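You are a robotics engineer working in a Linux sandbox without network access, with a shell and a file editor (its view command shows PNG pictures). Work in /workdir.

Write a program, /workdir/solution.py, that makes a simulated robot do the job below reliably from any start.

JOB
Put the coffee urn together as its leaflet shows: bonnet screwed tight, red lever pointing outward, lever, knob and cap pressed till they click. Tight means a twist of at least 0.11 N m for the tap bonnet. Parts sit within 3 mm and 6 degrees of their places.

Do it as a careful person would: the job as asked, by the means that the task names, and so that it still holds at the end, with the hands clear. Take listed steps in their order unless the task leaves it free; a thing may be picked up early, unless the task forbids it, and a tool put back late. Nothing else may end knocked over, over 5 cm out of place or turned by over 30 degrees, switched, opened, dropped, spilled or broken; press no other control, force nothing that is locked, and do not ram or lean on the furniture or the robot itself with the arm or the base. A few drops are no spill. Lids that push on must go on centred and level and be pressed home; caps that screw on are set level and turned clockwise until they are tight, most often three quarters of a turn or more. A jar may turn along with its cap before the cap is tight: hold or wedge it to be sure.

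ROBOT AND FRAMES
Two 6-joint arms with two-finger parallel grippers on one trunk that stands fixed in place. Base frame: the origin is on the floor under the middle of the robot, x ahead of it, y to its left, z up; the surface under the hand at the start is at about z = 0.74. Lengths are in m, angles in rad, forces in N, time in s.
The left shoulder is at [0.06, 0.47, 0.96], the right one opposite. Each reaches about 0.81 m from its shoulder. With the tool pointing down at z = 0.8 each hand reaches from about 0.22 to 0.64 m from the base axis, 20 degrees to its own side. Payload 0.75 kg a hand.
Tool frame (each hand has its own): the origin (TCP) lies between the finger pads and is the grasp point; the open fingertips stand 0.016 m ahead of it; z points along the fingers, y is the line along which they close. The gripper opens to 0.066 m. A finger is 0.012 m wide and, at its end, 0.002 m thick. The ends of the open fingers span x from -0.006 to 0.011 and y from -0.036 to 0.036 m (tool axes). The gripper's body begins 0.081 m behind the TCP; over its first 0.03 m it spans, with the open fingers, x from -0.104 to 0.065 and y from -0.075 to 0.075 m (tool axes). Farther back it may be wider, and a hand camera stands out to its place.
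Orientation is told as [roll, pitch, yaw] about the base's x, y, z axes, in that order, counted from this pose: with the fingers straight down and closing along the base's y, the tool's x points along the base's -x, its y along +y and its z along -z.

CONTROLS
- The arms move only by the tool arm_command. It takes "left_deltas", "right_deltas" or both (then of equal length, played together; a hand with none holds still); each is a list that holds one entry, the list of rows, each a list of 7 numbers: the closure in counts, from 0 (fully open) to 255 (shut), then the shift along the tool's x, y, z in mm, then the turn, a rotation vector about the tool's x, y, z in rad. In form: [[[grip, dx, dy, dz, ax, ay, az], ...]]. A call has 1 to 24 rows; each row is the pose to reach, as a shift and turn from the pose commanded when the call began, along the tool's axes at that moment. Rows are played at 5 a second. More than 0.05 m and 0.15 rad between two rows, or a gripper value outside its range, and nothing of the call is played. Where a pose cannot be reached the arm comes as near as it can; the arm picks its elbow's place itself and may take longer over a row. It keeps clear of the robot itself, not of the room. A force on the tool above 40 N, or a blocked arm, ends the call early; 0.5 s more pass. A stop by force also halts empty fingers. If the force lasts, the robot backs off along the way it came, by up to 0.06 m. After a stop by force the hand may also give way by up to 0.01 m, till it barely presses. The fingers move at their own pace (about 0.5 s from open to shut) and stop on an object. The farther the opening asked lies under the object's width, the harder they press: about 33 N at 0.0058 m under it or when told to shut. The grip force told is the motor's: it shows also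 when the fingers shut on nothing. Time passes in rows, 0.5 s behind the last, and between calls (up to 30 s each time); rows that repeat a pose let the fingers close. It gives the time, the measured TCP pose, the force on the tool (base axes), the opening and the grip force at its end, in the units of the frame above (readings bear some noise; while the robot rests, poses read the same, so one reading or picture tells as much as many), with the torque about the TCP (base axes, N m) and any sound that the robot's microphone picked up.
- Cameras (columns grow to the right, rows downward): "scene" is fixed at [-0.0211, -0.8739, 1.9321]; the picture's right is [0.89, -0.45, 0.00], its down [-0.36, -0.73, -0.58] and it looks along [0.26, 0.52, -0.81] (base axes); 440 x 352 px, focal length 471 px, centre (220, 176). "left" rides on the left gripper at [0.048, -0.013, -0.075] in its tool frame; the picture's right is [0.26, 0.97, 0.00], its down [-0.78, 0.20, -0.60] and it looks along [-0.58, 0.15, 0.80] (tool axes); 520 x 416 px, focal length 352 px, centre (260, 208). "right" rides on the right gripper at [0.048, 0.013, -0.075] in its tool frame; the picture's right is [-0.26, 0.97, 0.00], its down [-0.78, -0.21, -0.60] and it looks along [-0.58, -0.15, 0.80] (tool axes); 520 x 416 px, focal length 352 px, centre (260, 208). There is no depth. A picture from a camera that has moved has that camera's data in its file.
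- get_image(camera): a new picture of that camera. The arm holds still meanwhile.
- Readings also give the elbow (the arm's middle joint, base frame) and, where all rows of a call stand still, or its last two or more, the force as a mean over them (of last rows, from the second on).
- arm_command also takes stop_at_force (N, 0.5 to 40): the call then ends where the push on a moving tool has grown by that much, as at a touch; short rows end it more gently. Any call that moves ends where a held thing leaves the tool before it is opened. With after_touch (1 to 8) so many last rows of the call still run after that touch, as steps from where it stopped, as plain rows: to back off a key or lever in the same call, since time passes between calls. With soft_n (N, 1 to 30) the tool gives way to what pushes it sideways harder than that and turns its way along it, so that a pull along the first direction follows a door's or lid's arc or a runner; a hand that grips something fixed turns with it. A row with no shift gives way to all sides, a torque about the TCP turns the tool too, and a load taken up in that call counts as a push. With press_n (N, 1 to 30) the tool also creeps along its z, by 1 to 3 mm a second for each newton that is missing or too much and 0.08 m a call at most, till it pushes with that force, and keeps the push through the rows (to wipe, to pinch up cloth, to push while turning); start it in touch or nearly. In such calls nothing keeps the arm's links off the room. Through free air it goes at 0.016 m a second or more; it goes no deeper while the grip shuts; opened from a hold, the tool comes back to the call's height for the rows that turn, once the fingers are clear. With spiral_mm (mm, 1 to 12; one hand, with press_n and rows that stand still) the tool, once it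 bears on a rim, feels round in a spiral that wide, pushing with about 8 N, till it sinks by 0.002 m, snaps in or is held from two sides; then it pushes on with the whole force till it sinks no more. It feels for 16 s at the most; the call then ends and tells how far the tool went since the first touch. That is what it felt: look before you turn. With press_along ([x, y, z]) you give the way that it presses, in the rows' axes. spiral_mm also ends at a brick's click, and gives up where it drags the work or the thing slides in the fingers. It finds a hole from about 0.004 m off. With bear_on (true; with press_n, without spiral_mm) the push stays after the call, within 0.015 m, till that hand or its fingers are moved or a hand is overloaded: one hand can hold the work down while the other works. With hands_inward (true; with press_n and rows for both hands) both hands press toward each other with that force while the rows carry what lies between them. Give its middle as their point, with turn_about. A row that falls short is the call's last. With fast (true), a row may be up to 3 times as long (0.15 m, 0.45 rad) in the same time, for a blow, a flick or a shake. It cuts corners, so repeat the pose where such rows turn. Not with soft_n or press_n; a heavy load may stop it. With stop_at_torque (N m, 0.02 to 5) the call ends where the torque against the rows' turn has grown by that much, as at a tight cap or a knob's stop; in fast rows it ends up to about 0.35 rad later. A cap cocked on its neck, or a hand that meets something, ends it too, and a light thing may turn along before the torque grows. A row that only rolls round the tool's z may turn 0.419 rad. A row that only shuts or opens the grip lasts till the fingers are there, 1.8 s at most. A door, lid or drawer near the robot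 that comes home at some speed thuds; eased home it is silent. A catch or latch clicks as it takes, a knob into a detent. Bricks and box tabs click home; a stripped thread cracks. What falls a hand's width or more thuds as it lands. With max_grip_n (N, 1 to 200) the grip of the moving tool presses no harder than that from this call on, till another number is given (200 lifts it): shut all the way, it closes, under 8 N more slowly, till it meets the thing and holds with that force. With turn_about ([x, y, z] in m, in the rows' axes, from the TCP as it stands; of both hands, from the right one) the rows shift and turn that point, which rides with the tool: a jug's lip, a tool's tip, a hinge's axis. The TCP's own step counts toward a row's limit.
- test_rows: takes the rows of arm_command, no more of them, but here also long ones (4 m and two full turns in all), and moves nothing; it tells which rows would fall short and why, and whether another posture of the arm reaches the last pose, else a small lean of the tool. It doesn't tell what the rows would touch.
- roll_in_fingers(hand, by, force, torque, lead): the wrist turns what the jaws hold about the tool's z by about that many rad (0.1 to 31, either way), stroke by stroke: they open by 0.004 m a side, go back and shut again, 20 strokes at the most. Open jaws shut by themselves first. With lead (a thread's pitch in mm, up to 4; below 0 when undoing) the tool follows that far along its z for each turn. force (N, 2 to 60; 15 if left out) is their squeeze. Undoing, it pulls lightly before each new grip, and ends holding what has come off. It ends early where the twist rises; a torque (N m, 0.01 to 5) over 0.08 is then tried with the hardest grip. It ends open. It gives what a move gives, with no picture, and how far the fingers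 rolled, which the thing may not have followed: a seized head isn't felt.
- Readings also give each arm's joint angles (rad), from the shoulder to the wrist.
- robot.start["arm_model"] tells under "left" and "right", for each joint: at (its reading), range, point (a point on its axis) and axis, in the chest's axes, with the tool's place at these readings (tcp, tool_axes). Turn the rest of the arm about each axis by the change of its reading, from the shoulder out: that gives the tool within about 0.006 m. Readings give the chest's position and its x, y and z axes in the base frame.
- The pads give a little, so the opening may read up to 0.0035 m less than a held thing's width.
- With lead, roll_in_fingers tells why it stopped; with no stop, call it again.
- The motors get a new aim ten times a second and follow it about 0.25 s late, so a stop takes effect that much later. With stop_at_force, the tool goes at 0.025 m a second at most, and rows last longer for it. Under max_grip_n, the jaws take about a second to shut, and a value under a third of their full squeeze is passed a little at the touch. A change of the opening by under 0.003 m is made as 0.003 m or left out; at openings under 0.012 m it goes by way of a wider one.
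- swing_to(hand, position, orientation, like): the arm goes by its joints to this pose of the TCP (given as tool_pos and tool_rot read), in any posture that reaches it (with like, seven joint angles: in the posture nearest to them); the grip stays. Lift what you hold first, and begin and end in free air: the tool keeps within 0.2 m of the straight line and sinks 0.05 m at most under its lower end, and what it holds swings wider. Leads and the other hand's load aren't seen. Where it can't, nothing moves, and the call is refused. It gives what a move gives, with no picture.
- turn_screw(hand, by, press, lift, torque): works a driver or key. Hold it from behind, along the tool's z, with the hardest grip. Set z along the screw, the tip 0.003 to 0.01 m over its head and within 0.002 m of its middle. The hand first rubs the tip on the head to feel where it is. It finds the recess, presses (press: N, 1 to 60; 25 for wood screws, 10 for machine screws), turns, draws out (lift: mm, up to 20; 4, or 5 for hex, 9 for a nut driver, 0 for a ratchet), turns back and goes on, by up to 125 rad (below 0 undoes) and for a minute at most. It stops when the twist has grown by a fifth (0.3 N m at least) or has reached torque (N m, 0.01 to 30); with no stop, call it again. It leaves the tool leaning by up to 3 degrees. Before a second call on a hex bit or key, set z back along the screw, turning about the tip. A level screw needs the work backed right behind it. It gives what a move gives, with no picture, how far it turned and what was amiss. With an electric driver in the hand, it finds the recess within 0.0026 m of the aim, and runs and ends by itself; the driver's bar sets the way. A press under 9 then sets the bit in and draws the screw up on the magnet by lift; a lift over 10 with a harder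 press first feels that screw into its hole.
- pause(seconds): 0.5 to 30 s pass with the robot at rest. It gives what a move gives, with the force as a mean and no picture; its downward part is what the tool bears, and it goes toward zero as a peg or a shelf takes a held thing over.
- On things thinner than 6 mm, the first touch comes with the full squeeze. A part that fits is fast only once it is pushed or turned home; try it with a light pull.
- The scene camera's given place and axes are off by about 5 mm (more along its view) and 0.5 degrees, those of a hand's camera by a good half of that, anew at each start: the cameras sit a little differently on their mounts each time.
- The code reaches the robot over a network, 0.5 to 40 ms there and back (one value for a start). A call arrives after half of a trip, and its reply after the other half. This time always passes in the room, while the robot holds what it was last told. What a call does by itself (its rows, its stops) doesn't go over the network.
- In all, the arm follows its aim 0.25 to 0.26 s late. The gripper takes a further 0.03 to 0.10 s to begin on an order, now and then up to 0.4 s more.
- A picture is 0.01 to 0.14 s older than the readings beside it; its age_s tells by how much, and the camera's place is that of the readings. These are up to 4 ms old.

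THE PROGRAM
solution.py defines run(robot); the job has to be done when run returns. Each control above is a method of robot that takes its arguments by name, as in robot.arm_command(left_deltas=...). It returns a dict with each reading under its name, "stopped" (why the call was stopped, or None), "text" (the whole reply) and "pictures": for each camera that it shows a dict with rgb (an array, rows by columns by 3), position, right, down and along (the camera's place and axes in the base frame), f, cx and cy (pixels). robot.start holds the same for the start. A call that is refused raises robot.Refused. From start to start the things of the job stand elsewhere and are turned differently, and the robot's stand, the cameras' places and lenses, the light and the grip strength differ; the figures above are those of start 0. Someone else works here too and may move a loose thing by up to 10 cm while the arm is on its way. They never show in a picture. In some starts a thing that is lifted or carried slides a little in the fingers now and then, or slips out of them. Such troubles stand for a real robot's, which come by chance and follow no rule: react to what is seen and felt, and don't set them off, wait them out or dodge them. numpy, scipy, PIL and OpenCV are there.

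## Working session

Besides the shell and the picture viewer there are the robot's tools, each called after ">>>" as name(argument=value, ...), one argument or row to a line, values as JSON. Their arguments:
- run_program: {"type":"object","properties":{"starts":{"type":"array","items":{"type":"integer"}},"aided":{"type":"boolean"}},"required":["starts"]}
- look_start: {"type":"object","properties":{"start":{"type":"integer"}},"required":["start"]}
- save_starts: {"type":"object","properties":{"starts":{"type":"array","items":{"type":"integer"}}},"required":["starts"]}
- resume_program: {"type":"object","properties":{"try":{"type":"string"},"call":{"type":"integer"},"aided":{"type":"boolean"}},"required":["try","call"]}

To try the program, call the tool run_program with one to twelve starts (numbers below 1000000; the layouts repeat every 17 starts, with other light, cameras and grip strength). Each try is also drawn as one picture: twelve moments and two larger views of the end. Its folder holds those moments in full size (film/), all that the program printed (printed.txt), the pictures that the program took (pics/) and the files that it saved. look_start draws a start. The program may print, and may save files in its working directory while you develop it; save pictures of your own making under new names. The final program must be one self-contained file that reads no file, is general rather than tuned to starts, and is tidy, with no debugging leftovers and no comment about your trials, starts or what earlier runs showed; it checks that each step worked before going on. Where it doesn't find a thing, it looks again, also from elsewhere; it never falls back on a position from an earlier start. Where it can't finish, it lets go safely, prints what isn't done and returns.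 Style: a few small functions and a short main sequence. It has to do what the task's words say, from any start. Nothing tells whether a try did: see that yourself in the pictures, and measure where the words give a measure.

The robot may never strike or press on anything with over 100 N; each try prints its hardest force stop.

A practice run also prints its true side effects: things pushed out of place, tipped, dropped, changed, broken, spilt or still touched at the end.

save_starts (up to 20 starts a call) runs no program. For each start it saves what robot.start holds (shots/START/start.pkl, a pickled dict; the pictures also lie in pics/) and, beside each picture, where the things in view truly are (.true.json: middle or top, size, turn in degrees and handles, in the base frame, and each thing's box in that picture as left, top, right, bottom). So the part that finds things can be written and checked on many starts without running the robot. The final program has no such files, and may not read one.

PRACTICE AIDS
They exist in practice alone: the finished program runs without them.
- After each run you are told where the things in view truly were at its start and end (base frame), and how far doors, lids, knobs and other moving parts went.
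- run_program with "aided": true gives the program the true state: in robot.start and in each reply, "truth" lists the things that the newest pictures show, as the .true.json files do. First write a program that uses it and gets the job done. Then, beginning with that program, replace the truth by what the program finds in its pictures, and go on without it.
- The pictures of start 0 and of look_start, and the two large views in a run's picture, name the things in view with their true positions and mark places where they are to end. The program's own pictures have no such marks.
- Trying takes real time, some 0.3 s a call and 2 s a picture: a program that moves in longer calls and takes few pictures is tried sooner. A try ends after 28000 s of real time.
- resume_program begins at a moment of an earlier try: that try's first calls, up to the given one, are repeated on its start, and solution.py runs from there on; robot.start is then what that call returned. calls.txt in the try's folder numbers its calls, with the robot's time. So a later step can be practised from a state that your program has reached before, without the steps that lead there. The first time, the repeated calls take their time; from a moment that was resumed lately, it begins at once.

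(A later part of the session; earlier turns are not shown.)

```bash
cd /workdir; ls; wc -l src/*.py; ls dev; cat dev/mk.sh; cat dev/drops.py
```

```text
__pycache__
dev
pics
runs
shots
solution.py
src
start0
view
  161 src/a_kin.py
  175 src/b_view.py
  237 src/c_model.py
  137 src/d_arm.py
  299 src/e_plan.py
  118 src/f_find.py
  141 src/g_cell.py
  228 src/h_moves.py
  259 src/i_steps.py
   47 src/j_main.py
 1802 total
ba.py
ba0.pkl
ba1.pkl
ba2.py
base.py
cr.py
crop.py
data.py
dev
drops.py
e1.py
e2.py
e3.py
e4.py
e5.py
e6.py
em.py
fing.py
fing2.py
geo.py
hooks.py
jumps.py
kin.py
lay.py
lens.py
lst.py
m1.py
m2.py
m3.py
mk.sh
mock.py
mv.py
off.py
old_g_skills.txt
ortho.py
ov.py
rl.py
shapes0.py
sheet.py
shp.py
sub.py
sv.py
t10.py
t11.py
t12.py
t13.py
t14.py
t15.py
t16.py
t17.py
t18.py
t19.py
t2.py
t20.py
t21.py
t22.py
t23.py
t24.py
t25.py
t26.py
t3.py
t4.py
t5.py
t6.py
t7.py
t8.py
t9.py
t_cal.py
tr.py
upr.py
view
#!/bin/bash
# usage: mk.sh [dev tails...]
cd /workdir; cat src/*.py > solution.py; for t in "$@"; do cat dev/$t.py >> solution.py; done; python3 -m py_compile solution.py && wc -l solution.py


# ===== dev: drop parts on purpose, then recover them to a state with a direct route
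WHICH = []
def run(robot):
    try:
        cell = Cell(robot); CELL.append(cell); take_stock(cell)
        seed = int(abs(robot.start['right_tool_pos'][0]) * 1e5); rng = np.random.default_rng(seed)
        names = [['cap', 'bonnet', 'plunger', 'lever'], ['lever', 'knob', 'spring', 'cap'], ['bonnet', 'lever', 'pump', 'knob'], ['knob', 'cap', 'tube', 'bonnet']][int(np.argmin(np.abs(np.array(WHICH) - robot.start['right_tool_pos'][0])))]
        for name in names:
            print('==', name, now())
            try:
                part = cell.bodies[name]; route = plan(cell.arms, part, cell.urn, cell.things); arm = route.arm
                pick(cell, part, route)
                spot = next(free_spots(part, cell.urn, cell.things))
                for _ in range(200):
                    hand = hand_pose(spot + [0.02, 0, 0.06 + SHAPES[name][0].top], rng.uniform(-3, 3), rng.uniform(-.9, .9))
                    if (hand @ arm.in_hand).lean > 0.9 and strain(arm, [hand], .066, cell.obstacles(arm)) < 2: break
                cell.travel(arm, hand, arm.joints(hand)); release(arm, 0.066)
            except Trouble as e: print('drop failed', e)
            for attempt in range(3):
                try:
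                    clear_hands(cell); take_stock(cell); 0
                    part = find_again(cell, name); cell.bodies[name] = part
                    for _ in range(4):
                        route, fallen = plan(cell.arms, part, cell.urn, cell.things), part.fallen
                        if not fallen: break
                        pick(cell, part, route)
                        if not route.spot: set_aside(cell, route.arm); break
                        set_down(cell, route.arm, route.spot @ Pose(R=rot_z(route.turn)))
                        if examine(cell, part) < 0.28: raise Trouble('rolled away')
                    break
                except (Trouble, robot.Refused) as e: print(name, e)
            dump(cell)
    except Exception: traceback.print_exc(file=_trace); traceback.print_exc()
    print('END', now()); dump(CELL[0])
```

```bash
cd /workdir; cat src/a_kin.py src/b_view.py src/c_model.py
```

```text
"""Assembles the coffee urn with two arms, guided by the hand cameras."""
import contextlib
import itertools
from dataclasses import dataclass, replace

import cv2
import numpy as np
from scipy.optimize import least_squares
from scipy.spatial.transform import Rotation

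MM = 0.001
TABLE = 0.74
UP = np.array([0.0, 0.0, 1.0])
FINGERS_DOWN = np.diag([-1.0, 1.0, -1.0])
JOINT_LOW = np.array([-3.0, -1.75, 0.36, -2.9, -1.75, -2.95])
JOINT_HIGH = np.array([3.0, 1.18, 3.0, 2.9, 2.13, 2.95])
JOINT_STIFFNESS = np.array([50, 265, 227, 12, 37, 10])


class Trouble(Exception):
    """A step did not work out."""


# ---------------------------------------------------------------- geometry

def rot(vector):
    return cv2.Rodrigues(np.asarray(vector, float))[0]


def rotvec(R):
    return Rotation.from_matrix(R).as_rotvec()


def rot_y(a):
    return rot([0, a, 0])


def rot_z(a):
    return rot([0, 0, a])


def wrap(a):
    return (a + np.pi) % (2 * np.pi) - np.pi


def norm(v):
    return np.linalg.norm(v, axis=-1)


def unit(v):
    return v / (norm(v)[..., None] + 1e-12)


def bearing(v):
    return np.arctan2(v[1], v[0])


class Pose:
    """A rigid frame. `a @ b` chains frames and `a + v` shifts one."""

    def __init__(self, p=(0, 0, 0), R=np.eye(3)):
        self.p, self.R = np.array(p, float), R

    def __matmul__(self, other):
        return Pose(self.out(other.p), self.R @ other.R)

    def __add__(self, shift):
        return Pose(self.p + shift, self.R)

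    def inv(self):
        return Pose(-self.p @ self.R, self.R.T)

    def out(self, points):
        return points @ self.R.T + self.p

    def into(self, points):
        return (points - self.p) @ self.R

    def nudged(self, twist):
        return Pose(self.p + twist[:3], rot(twist[3:]) @ self.R)

    def twist_to(self, other):
        return np.r_[other.p - self.p, rotvec(other.R @ self.R.T)]

    def turned(self, angle, centre):
        return Pose(centre, rot_z(angle)) @ (self + -centre)

    @property
    def axis(self):
        return self.R[:, 2]

    @property
    def yaw(self):
        return bearing(self.R[:, 0])

    @property
    def lean(self):
        return np.arccos(np.clip(self.R[2, 2], -1, 1))


def hand_pose(p, heading, tilt):
    """Fingers down at p, their tips leaning by tilt toward the heading."""
    return Pose(p, rot_z(heading) @ rot_y(-tilt) @ FINGERS_DOWN)


# -------------------------------------------------------------- kinematics

def shoulder(side):
    return np.array([0.06, 0.47 * side, 0.96])


def links(side, q):
    """The tool's pose, and each joint's axis and place. side: 1 left, -1 right."""
    waist = rot_z(-side * q[0])
    upper = waist @ rot_y(q[1])
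    fore = upper @ rot_y(q[2])
    rolled = fore @ rot_z(-side * q[3])
    tool = rolled @ rot_y(q[4]) @ rot_z(-side * q[5])
    top = shoulder(side)
    elbow = top + upper @ [0.05955, 0, 0.3]
    wrist = elbow + 0.3 * fore[:, 2]
    axes = [-side * UP, waist[:, 1], waist[:, 1], -side * fore[:, 2], rolled[:, 1], -side * tool[:, 2]]
    places = [top, top, elbow, wrist, wrist, wrist]
    return Pose(wrist + 0.1997 * tool[:, 2], tool), np.array(axes), np.array(places)


def forward(side, q):
    return links(side, q)[0]


def jacobian(side, q):
    tool, axes, places = links(side, q)
    return np.c_[np.cross(axes, tool.p - places), axes].T


def inverse(side, pose, like=np.zeros(6)):
    """Joint angles for a pose, with the elbow up and the forearm rolled much like `like`. Out of reach, the arm is stretched."""
    wrist = pose.p - 0.1997 * pose.axis - shoulder(side)
    upper, fore, crook = np.hypot(0.05955, 0.3), 0.3, np.arctan2(0.05955, 0.3)
    bend = np.arccos(np.clip((wrist @ wrist - upper**2 - fore**2) / (2 * upper * fore), -1, 1))
    lift = np.arctan2(norm(wrist[:2]), wrist[2]) - np.arctan2(fore * np.sin(bend), upper + fore * np.cos(bend))
    M = (rot_z(bearing(wrist)) @ rot_y(lift + bend)).T @ pose.R
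    roll, pitch, spin = -side * bearing(M[:, 2]), np.arccos(np.clip(M[2, 2], -1, 1)), -side * np.arctan2(M[2, 1], -M[2, 0])
    if abs(wrap(roll - like[3])) > np.pi / 2:
        roll, pitch, spin = wrap(roll + np.pi), -pitch, wrap(spin + np.pi)
    return np.array([-side * bearing(wrist), lift - crook, bend + crook, roll, pitch, spin])


def joint_room(q):
    """How far (rad) the joints stay from the ends of their range and from a straight wrist."""
    return min((q - JOINT_LOW).min(), (JOINT_HIGH - q).min(), abs(q[4]) - 0.25)


def sag_and_friction(side, q):
    """How far each joint rests off its aim under gravity, and the half width of its friction band."""
    tool, axes, places = links(side, q)
    masses = [(0.8, places[1:3].mean(0), 2), (0.9, places[2:4].mean(0), 3), (0.9, tool.out(np.array([-0.012, 0, -0.115])), 6)]
    load = sum((np.cross(centre - places, -9.81 * mass * UP) * axes).sum(1) * (np.arange(6) < joints) for mass, centre, joints in masses)
    sag = load * [0, 2.4, 1.9, 5, 5, 5]
    friction = [1.3, 3.5, 6.5, 4.3, 3.5, 3.5] + np.abs(load) * [0, 1.4, 0, 0, 0, 0]
    return sag / 1000, friction / 1000


# ---------------------------------------------------------------- pictures

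def nominal_mount(side):
    along, right = np.array([-0.5767, 0.1528 * side, 0.8025]), np.array([0.2561 * side, 0.9666, 0])
    return Pose([0.0481, -0.0129 * side, -0.075], Rotation.from_matrix(np.c_[right, np.cross(along, right), along]).as_matrix())


def finger_outline(sign, width):
    """A finger's silhouette in the tool frame: root, three corners of the tip, root."""
    corners = np.array([(24.6, 24.3, -55), (7.5, 1.8, 16), (7.5, 0, 16), (-2.1, 0, 16), (-22.1, 4.2, -55)])
    return (corners * MM + [0, width / 2, 0]) * [1, sign, 1]


def sample(image, pixels):
    """Interpolated values of an image, with its channels along the last axis."""
    flat = pixels.reshape(-1, 2).astype(np.float32)
    padded = np.pad(flat, ((0, 1024 - len(flat) % 1024), (0, 0))).reshape(-1, 1024, 2)
    values = cv2.remap(image, padded, None, cv2.INTER_LINEAR)
    return values.reshape(padded.size // 2, -1)[:len(flat)].reshape(pixels.shape[:-1] + (values.size * 2 // padded.size,))


class View:
    """A hand camera's picture with the readings that go with it."""

    def __init__(self, arm, picture):
        self.arm, self.q, self.width = arm, arm.q, arm.width
        self.rgb, self.f = picture["rgb"], picture["f"]
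        self.centre = np.array([picture["cx"], picture["cy"]]) - 0.5
        smooth = cv2.GaussianBlur(np.sqrt(self.rgb.astype(np.float32) + 4), (0, 0), 0.8) * 8
        self.slopes = cv2.Sobel(smooth, -1, 1, 0, ksize=1), cv2.Sobel(smooth, -1, 0, 1, ksize=1)
        self.place()
        self.mask_fingers()

    def place(self):
        self.tool = self.arm.pose_at(self.q)
        self.camera = self.tool @ self.arm.mount

    def mask_fingers(self):
        hidden = np.zeros(self.rgb.shape[:2], np.uint8)
        for sign in (-1, 1):
            rear = np.array([(21, 7, -35), (21, 60, -35), (-28, 5, -76), (-28, 90, -76)]) * MM
            solid = np.r_[finger_outline(sign, self.width), (rear + [0, self.width / 2, 0]) * [1, sign, 1]]
            pixels = self.pixels(self.tool.out(solid)).round().astype(np.int32)
            for corners in (pixels[:5], pixels[4:]):
                cv2.fillConvexPoly(hidden, cv2.convexHull(corners), 1)
        self.clear = 1 - cv2.dilate(hidden, np.ones((7, 7)))
        self.clear[:3] = self.clear[-3:] = self.clear[:, :3] = self.clear[:, -3:] = 0

    def tints(self):
        """Brightness, blueness and redness of each pixel, all relative to the table's."""
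        logs = np.log(cv2.GaussianBlur(self.rgb.astype(np.float32) + 6, (0, 0), 0.7) / self.arm.table_colour)
        return (logs @ [[0, 0, 1], [1, -1, -1], [0, 1, 0]]).astype(np.float32)

    def pixels(self, points):
        local = self.camera.into(points)
        return self.centre + self.f * local[..., :2] / np.maximum(local[..., 2:], 1e-3)

    def on_level(self, pixels, z):
        """Where the rays through these pixels meet the height z."""
        rays = np.c_[(pixels - self.centre) / self.f, np.ones(len(pixels))] @ self.camera.R.T
        return self.camera.p + rays * (z - self.camera.p[2]) / np.minimum(rays[:, 2:], -1e-3)

    def shows(self, pixels):
        return sample(self.clear, pixels)[..., 0] > 0

    def normals(self, points, tangents):
        pixels = self.pixels(points)
        along = unit(self.pixels(points + 1e-4 * tangents) - pixels)
        return pixels, along[..., ::-1] * [-1, 1]

    def edge_strength(self, pixels, normals):
        """How much more the picture changes across an edge than along it."""
        gx, gy = (sample(slope, pixels) for slope in self.slopes)
        nx, ny = normals[..., :1].astype(np.float32), normals[..., 1:].astype(np.float32)
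        return np.maximum(norm(gx * nx + gy * ny) - norm(gx * ny - gy * nx), 0) / np.sqrt(3)

    def nearest_edges(self, pixels, normals, reach):
        """Distance along each normal to the likeliest edge, and a weight for it."""
        steps = np.arange(-reach - 0.5, reach + 0.51, 0.5)
        strength = self.edge_strength(pixels[:, None] + normals[:, None] * steps[:, None], normals[:, None])
        before, here, after = strength[:, :-2], strength[:, 1:-1], strength[:, 2:]
        score = ((here >= before) & (here > after)) * here / (here + 4) * np.exp(-1.4 * (steps[1:-1] / reach) ** 2)
        best = np.arange(len(pixels)), score.argmax(1)
        a, b, c = before[best], here[best], after[best]
        distance = steps[1:-1][best[1]] + 0.25 * np.clip((a - c) / np.minimum(a - 2 * b + c, -1e-6), -1, 1)
        return distance, (score[best] > 0) * (b / (b + 4)) ** 2 / (1 + (distance / (0.3 * reach)) ** 2)


# ------------------------------------------------------------- calibration

def calibrate_mount(arm, views):
    """Places the camera on the hand so that the open fingers appear where they do."""
    brightest = cv2.GaussianBlur(np.max([view.rgb for view in views], 0)[..., 1], (0, 0), 0.7)
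    dark = (brightest < 0.65 * np.median(brightest[:80])).astype(np.uint8)
    outside, inside = (cv2.distanceTransform(part, cv2.DIST_L2, 5) for part in (1 - dark, dark))
    distance = cv2.GaussianBlur(outside - inside + (dark - 0.5).astype(np.float32), (0, 0), 1)
    points = []
    for sign in (-1, 1):
        root, outer, inner, far, far_root = finger_outline(sign, arm.width)
        points += [np.linspace(outer, 0.55 * outer + 0.45 * root, 14), np.linspace(inner, far, 8)[1:-1],
                   np.linspace(far, 0.5 * (far + far_root), 14)]
    points, view = np.vstack(points), views[0]

    def misfit(shift):
        arm.mount = nominal_mount(arm.side) + shift * MM
        view.place()
        return np.r_[sample(distance, view.pixels(view.tool.out(points)))[:, 0], shift / 3]

    starts = [np.array(shift, float) for shift in itertools.product((-4, 4), repeat=3)]
    fits = [least_squares(misfit, start, loss="cauchy", diff_step=0.03) for start in starts]
    misfit(min(fits, key=lambda result: result.cost).x)


def calibrate_colour(arm, views):
    """Learns how the bare table looks to this camera."""
    grid = np.mgrid[10:510:8, 10:400:8].reshape(2, -1).T.astype(float)
    colours = []
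    for view in views:
        x, y, _ = view.on_level(grid, TABLE).T
        colours.append(sample(view.rgb, grid[view.shows(grid) & (x > 0.2) & (x < 0.7) & (np.abs(y) < 0.5)]))
    colours = np.vstack(colours) + 6.0
    arm.table_colour = np.median(colours[colours[:, 2] < 0.98 * colours[:, 1]], 0)


def tray_border(view):
    """Pixels where the blue tray meets the green table."""
    _, blue, red = view.tints().transpose(2, 0, 1)
    tray = cv2.morphologyEx((blue > 0.2).astype(np.uint8), cv2.MORPH_OPEN, np.ones((3, 3)))
    table = cv2.erode((np.hypot(blue, red) < 0.07).astype(np.uint8), np.ones((5, 5)))
    near = cv2.dilate(table, np.ones((11, 11))) & cv2.dilate(cv2.erode(tray, np.ones((9, 9))), np.ones((15, 15)))
    rims = cv2.findContours(tray, cv2.RETR_EXTERNAL, cv2.CHAIN_APPROX_NONE)[0]
    pixels = np.vstack([np.zeros((0, 2), int)] + [rim[::3, 0] for rim in rims if len(rim) > 150])
    pixels = pixels[near[pixels[:, 1], pixels[:, 0]] > 0].astype(float)
    ground = view.on_level(pixels, TABLE)
    return pixels[view.shows(pixels) & (ground[:, 1] * view.arm.side > 0) & (norm(ground - view.camera.p) < 0.6)]


def outside_tray(tray, points):
    """Signed distance of points from a tray's outline, seen from above."""
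    beyond = np.abs(tray.into(points)[..., :2]) - [0.1505, 0.1205]
    return norm(np.maximum(beyond, 0)) + np.minimum(beyond.max(-1), 0) - 0.012


def calibrate_arm(arm, views):
    """Finds the joints' zero errors that make all views agree on the tray. Returns the tray's pose."""
    borders = [tray_border(view) for view in views]
    if sum(len(border) > 30 for border in borders) < 3:
        raise Trouble("a tray is not in view")
    mount = arm.mount
    spread = np.r_[0.02, 0.007, 0.007, [0.04] * 3, [0.0007] * 3, [0.005] * 3, 0.008, 0.003]

    def misfit(x):
        arm.zero, twist, shift = np.split(x[3:] * spread, [6, 12])
        arm.mount, arm.shift = mount.nudged(twist), np.r_[shift, 0]
        tray, errors = Pose([x[0], x[1], TABLE], rot_z(x[2])), []
        for view, border in zip(views, borders):
            view.place()
            errors.append(np.min([outside_tray(tray, view.on_level(border, TABLE + z)) for z in (0.002, 0.012)], 0))
        return np.concatenate(errors) + 0.0004, tray

    def cost(x, scale):
        errors = misfit(x)[0] / scale
        tool_error = np.mean([view.tool.p - forward(arm.side, view.q).p for view in views], 0)[:2] - [-0.0015, 0]
        return np.r_[0.25 * np.sign(errors) * np.sqrt(np.log1p(errors**2)), x[3:], tool_error / 0.003]

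    ground = np.vstack([view.on_level(border, TABLE) for view, border in zip(views, borders)])
    x = np.r_[np.percentile(ground[:, :2], (3, 97), axis=0).mean(0), np.zeros(15)]
    for scale in (0.02, 0.008, 0.003, 0.001):
        x = least_squares(cost, x, args=[scale], x_scale=np.r_[0.01, 0.01, 0.03, np.ones(14)], max_nfev=15).x
    errors, tray = misfit(x)
    if np.mean(np.abs(errors) < 0.002) < 0.6:
        raise Trouble("the views disagree about a tray")
    return tray


# ------------------------------------------------------------------ shapes

class Lathe:
    """A solid of revolution, given by (radius, height) corners in mm, standing at (x, y)."""

    def __init__(self, corners, at=(0, 0)):
        self.corners = np.array(corners, float).reshape(-1, 2) * MM
        self.origin = Pose(np.r_[at, 0] * MM)
        self.radius, self.top = self.corners.max(0)

    def outline(self, eye, step):
        """Points and tangents of the creases and of the silhouette seen from the eye."""
        pieces, facing = [], bearing(eye)
        for r, z in self.corners[self.corners[:, 0] > 0]:
            a = facing + np.linspace(0, 2 * np.pi, int(np.clip(2 * np.pi * r / step, 10, 120)), endpoint=False)
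            pieces.append(np.c_[r * np.cos(a), r * np.sin(a), z + 0 * a, -np.sin(a), np.cos(a), 0 * a])
        for (r0, z0), (r1, z1) in zip(self.corners, self.corners[1:]):
            if z1 - z0 > 0.002:
                cosine = (r0 + (r1 - r0) * (eye[2] - z0) / (z1 - z0)) / (norm(eye[:2]) + 1e-9)
                for a in facing + np.arccos(cosine) * np.array([-1, 1]) if abs(cosine) < 1 else ():
                    ends = [[(r + 3e-5) * np.cos(a), (r + 3e-5) * np.sin(a), z] for r, z in ((r0, z0), (r1, z1))]
                    pieces.append(segment(*np.array(ends), step))
        return np.vstack(pieces)

    def hides(self, points, eye):
        rays = unit(eye - points)
        (r0, z0), (dr, dz) = self.corners[:-1].T, np.diff(self.corners, axis=0).T
        (x, y, z), (dx, dy, dh) = points.T[:, :, None], rays.T[:, :, None] + 1e-9
        flat = dz == 0
        t = (z0 - z) / dh
        r = np.hypot(x + t * dx, y + t * dy)
        hit = flat & (t > 4e-4) & ((r - r0) * (r - r0 - dr) <= 0)
        dz = np.where(flat, 1, dz)
        g, h = r0 + dr / dz * (z - z0), dr / dz * dh
        a, b, c = dx**2 + dy**2 - h**2 + 1e-12, x * dx + y * dy - g * h, x**2 + y**2 - g**2
        discriminant = b * b - a * c
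        for sign in (-1, 1):
            t = (sign * np.sqrt(np.abs(discriminant)) - b) / a
            hit |= ~flat & (discriminant > 1e-12) & (t > 4e-4) & (np.abs((z + t * dh - z0) / dz - 0.5) <= 0.5)
        return hit.any(1)

    def distance(self, points, slim):
        """Its hollows count as free only for the points marked as slim."""
        r, z = norm(points[:, :2])[:, None], points[:, 2:]
        low, high = np.minimum(self.corners[:-1], self.corners[1:]), np.maximum(self.corners[:-1], self.corners[1:])
        inner = np.where(slim[:, None] & (low[:, 0] > 0), low[:, 0], -1)
        gaps = np.maximum(np.maximum(r - high[:, 0], inner - r), np.maximum(z - high[:, 1], -z))
        return gaps.min(1)


class Box:
    """A block between two corners in mm, turned by an angle about the vertical."""

    def __init__(self, low, high, angle=0):
        low, high = np.array(low) * MM, np.array(high) * MM
        self.half, self.origin = (high - low) / 2, Pose(R=rot_z(angle)) @ Pose((low + high) / 2)
        self.radius, self.top = norm(self.half[:2]), high[2]

    def outline(self, eye, step):
        corners = np.array(list(itertools.product((-1, 1), repeat=3)))
        return np.vstack([segment(a * self.half, b * self.half, step)
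                          for a, b in itertools.combinations(corners, 2) if (a != b).sum() == 1])

    def hides(self, points, eye):
        rays = unit(eye - points) + 1e-9
        enter, leave = ((sign * np.sign(rays) * (self.half - 1e-4) - points) / rays for sign in (-1, 1))
        return leave.min(1) > np.maximum(enter.max(1), 0)

    def distance(self, points, slim):
        return (np.abs(points) - self.half).max(1)


def segment(a, b, step):
    count = int(np.clip(norm(b - a) / step, 1, 40))
    return np.c_[a + (b - a) * (np.arange(count)[:, None] + 0.5) / count, np.tile(unit(b - a), (count, 1))]


def peg(x, y, radius, top):
    return Lathe([0, 0, radius, 0, radius, top, 0, top], (x, y))


TAP, GAUGE, POT = (133, 0), (0, 124), (0, 0)
SHAPES = {
    "pot": [Lathe([0, 5, 85.7, 5, 85.7, 26, 80, 27, 80, 174.5, 77.2, 174.5, 77.2, 38, 0, 38])],
    "handles": [Box((78, -21.5, 147), (101.5, 21.5, 155.5), angle) for angle in np.radians([-40, 140])],
    "tap": [Lathe([0, 19.5, 5, 19.5, 5, 33, 13.8, 34, 13.8, 71, 10.4, 71, 8.9, 69.5, 8.9, 46, 0, 46], TAP)],
    "gauge": [Lathe([0, 34.5, 13.8, 34.5, 13.8, 58.3, 11.8, 58.3, 10.4, 57, 10.4, 46, 0, 46], GAUGE)],
    "plunger": [Lathe([0, 0, 7, 0, 8.5, 1.5, 8.5, 27, 11.7, 27, 11.7, 29.3, 3.4, 29.3, 3.4, 65, 0, 65])],
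    "spring": [Lathe([4.4, 0, 6.2, 0, 6.2, 16.3, 4.4, 16.3, 4.4, 0])],
    "bonnet": [Lathe([0, 19, 14.5, 19, 14.5, 0, 18.3, 0, 18.3, 33.6, 5.9, 33.6, 4.2, 31.8, 4.2, 20, 0, 20])],
    "lever": [Lathe([0, 0, 9, 0, 9, 19.8, 0, 19.8]), Box((6.5, -6.5, 9), (41, 6.5, 17.9))],
    "seal": [Lathe([6.3, 1.3, 7.6, 0, 8.7, 0, 10, 1.3, 10, 25.2, 8.7, 26.5, 7.6, 26.5, 6.3, 25.2, 6.3, 1.3])],
    "tube": [Lathe([0, 0, 6, 0, 6, 31, 6, 46, 6, 61, 6, 76, 6, 91, 6, 122, 0, 122])],
    "cap": [Lathe([0, 12, 6.3, 12, 6.3, 0, 10, 0, 10, 13, 10, 15.5, 8.5, 17, 0, 17])],
    "pump": [Lathe([0, 0, 22, 0, 24.8, 3.6, 6, 16.6, 6, 66, 11, 66, 11, 68.5, 6, 68.5, 6, 144, 4.5, 145.7, 0, 145.7])],
    "basket": [Lathe([0, 0, 55, 0, 55, 47.4, 52.3, 47.4, 52.3, 3.6, 9.8, 3.6, 9.8, 45.5, 6.5, 45.5, 6.5, 1, 0, 1])],
    "spreader": [Lathe([0, 0, 57, 0, 57, 3, 11.7, 3, 11.7, 19, 6.6, 19, 6.6, 1, 0, 1])],
    "lid": [Lathe([0, 0, 75, 0, 75, 9, 83.4, 9, 83.4, 10.5, 20, 23.4, 20, 38.4, 14.1, 38.4, 14.1, 20.5, 0, 20.5])],
    "knob": [Lathe([0, 0, 13, 0, 13, 11, 18, 12.5, 18, 25, 13, 29.4, 0, 29.4])],
    "right tray": [peg(35, -85, 9.6, 29), peg(-29.5, 80.5, 12, 18)],
}
TRAY_RIM = [Box((-163, -133, 0), (163, 133, 4))] + [Box((x - 3, -133, 0), (x + 3, 133, 12.5)) for x in (-160, 160)] \
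    + [Box((-163, y - 3, 0), (163, y + 3, 12.5)) for y in (-130, 130)]
FITTINGS = {
    "pot": [Box((78, -7, 36), (125, 7, 58), angle) for angle in (0, np.pi / 2)],
    "right tray": TRAY_RIM + [peg(-30.5, 15.5, 4, 14), peg(-92, 78.5, 4, 14), Box((-127, 69, 0), (-120, 88, 15))],
    "left tray": TRAY_RIM + [Box((-126, y - 4, 0), (-55, y + 4, 12)) for y in (-80.5, 0)],
}
GLASS = ("tube", "knob")


class Body:
    """A thing of known shape, with its pose and the uncertainty of that pose. It may carry further pieces."""

    def __init__(self, name, pose, pieces=None):
        self.name, self.pose = name, pose
        self.pieces = pieces or {name: Pose()}
        self.covariance = spread(3 * MM, 2 * MM, 0.02, 0.03)
        self.pinch = np.zeros(3)  # the direction in which it is squashed; its square is the share lost

    @property
    def fallen(self):
        return self.pose.lean > 1

    def solids(self, *catalogues):
        for name, place in self.pieces.items():
            for catalogue in catalogues:
                for solid in catalogue.get(name, ()):
                    yield name, solid, self.pose @ place @ solid.origin

    def outline(self):
        return np.vstack([frame.out(solid.outline(UP + 1, 0.008)[:, :3]) for _, solid, frame in self.solids(SHAPES)])

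    def only(self, names):
        return Body(self.name, self.pose, {name: place for name, place in self.pieces.items() if name in names})

    def edges(self, view, others=(), gap=2.5):
        """Visible points of the outline with their tangents, about `gap` pixels apart."""
        eye, outlines = view.camera.p, []
        screens = [entry for body in (self, *others) if norm(body.pose.p - self.pose.p) < 0.3 for entry in body.solids(SHAPES)]
        for name, solid, frame in self.solids(SHAPES):
            outline = solid.outline(frame.into(eye), gap * norm(frame.p - eye) / view.f)
            outline = np.c_[frame.out(outline[:, :3]), outline[:, 3:] @ frame.R.T]
            for other, screen, place in screens:
                if other == name or other not in GLASS:
                    outline = outline[~screen.hides(place.into(outline[:, :3]), place.into(eye))]
            outlines.append(outline)
        (points, tangents), pinch = np.hsplit(np.vstack(outlines), 2), self.pose.R @ self.pinch
        return points - np.outer((points - self.pose.p) @ pinch, pinch), tangents


def spread(sideways, height, lean, turn):
    return np.diag(np.square([sideways, sideways, height, lean, lean, turn]))


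# ----------------------------------------------------------------- fitting

CAMERA_DOUBT = spread(0.15 * MM, 0.15 * MM, 0, 0)


def outline_match(view, pixels, normals):
    """How well outlines, given along the leading axes, show in the picture: from 0 to 1."""
    shown, strength = view.shows(pixels), view.edge_strength(pixels, normals)
    return (shown * strength / (strength + 4)).sum(-1) / (shown.sum(-1) + 6)


def image_motion(view, points, normals):
    """Pixels that points move along their normals for each metre of shift."""
    local = view.camera.into(points)
    return (np.c_[normals, -(normals * local[:, :2]).sum(1) / local[:, 2]] * view.f / local[:, 2:]) @ view.camera.R.T


def shown_edges(body, view, others):
    points, tangents = body.edges(view, others)
    pixels, normals = view.normals(points, tangents)
    shown = view.shows(pixels)
    return points[shown], pixels[shown], normals[shown]


def match(body, views, others=()):
    outlines = [(view, *shown_edges(body, view, [other for other in others if other is not body])[1:]) for view in views]
    return np.average([outline_match(*entry) for entry in outlines], weights=[len(entry[1]) + 1 for entry in outlines])


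def best_shift(body, views, others):
    """The shift, within the body's uncertainty, at which its outline shows best."""
    outlines = [(view, *shown_edges(body, view, others)) for view in views]
    outlines = [entry for entry in outlines if len(entry[1]) >= 12]
    if not outlines:
        return None
    variances, axes = np.linalg.eigh(body.covariance[:3, :3])
    pixel = min(np.median(norm(points - view.camera.p)) / view.f for view, points, _, _ in outlines)
    step = max(1.5 * pixel, 0.3 * variances.prod() ** (1 / 6))
    grid = np.array(list(itertools.product(*(step * np.arange(-n, n + 1) for n in 3 * np.sqrt(variances) // step))))
    unlikely = (grid**2 / variances).sum(1)
    shifts, score = grid[unlikely < 10] @ axes.T, -0.005 * unlikely[unlikely < 10]
    for view, points, _, normals in outlines:
        some = slice(None, None, 1 + len(points) // 140)
        score += outline_match(view, view.pixels(points[some] + shifts[:, None]), normals[some]) / len(outlines)
    return shifts[score.argmax()]


def refit(body, views, others=()):
    """Updates the body's pose from pictures. Returns how well its outline shows in them, or 0 when it is out of view."""
    others = [other for other in others if other is not body]
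    prior, certainty = body.pose, np.linalg.inv(body.covariance)
    shift = best_shift(body, views, others)
    if shift is None:
        return 0.0
    body.pose = prior + shift
    for reach in (7, 5, 4, 3, 2, 2):
        information, pull = certainty.copy(), certainty @ body.pose.twist_to(prior)
        for view in views:
            points, pixels, normals = shown_edges(body, view, others)
            distance, weight = view.nearest_edges(pixels, normals, reach)
            weight *= 60 / (weight.sum() + 60)
            motion = image_motion(view, points, normals)
            rows = np.c_[motion, np.cross(points - body.pose.p, motion)]
            evidence = rows.T @ (rows * weight[:, None])
            doubt = np.linalg.inv(np.eye(6) + evidence @ CAMERA_DOUBT)
            information += doubt @ evidence
            pull += doubt @ rows.T @ (weight * distance)
        body.pose = body.pose.nudged(np.linalg.solve(information, pull))
    body.covariance = np.linalg.inv((information + information.T) / 2)
    return match(body, views, others)


def refit_among(body, views, others, guesses, convincing=0.55):
    """Refits from guesses (pose, uncertainty, handicap) until one is convincing, and keeps the best."""
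    fits = []
    for body.pose, body.covariance, handicap in guesses:
        fits.append((refit(body, views, others) - handicap, body.pose))
        score, body.pose = max(fits, key=lambda fit: fit[0])
        if len(fits) > 1 and score > convincing:
            break
```

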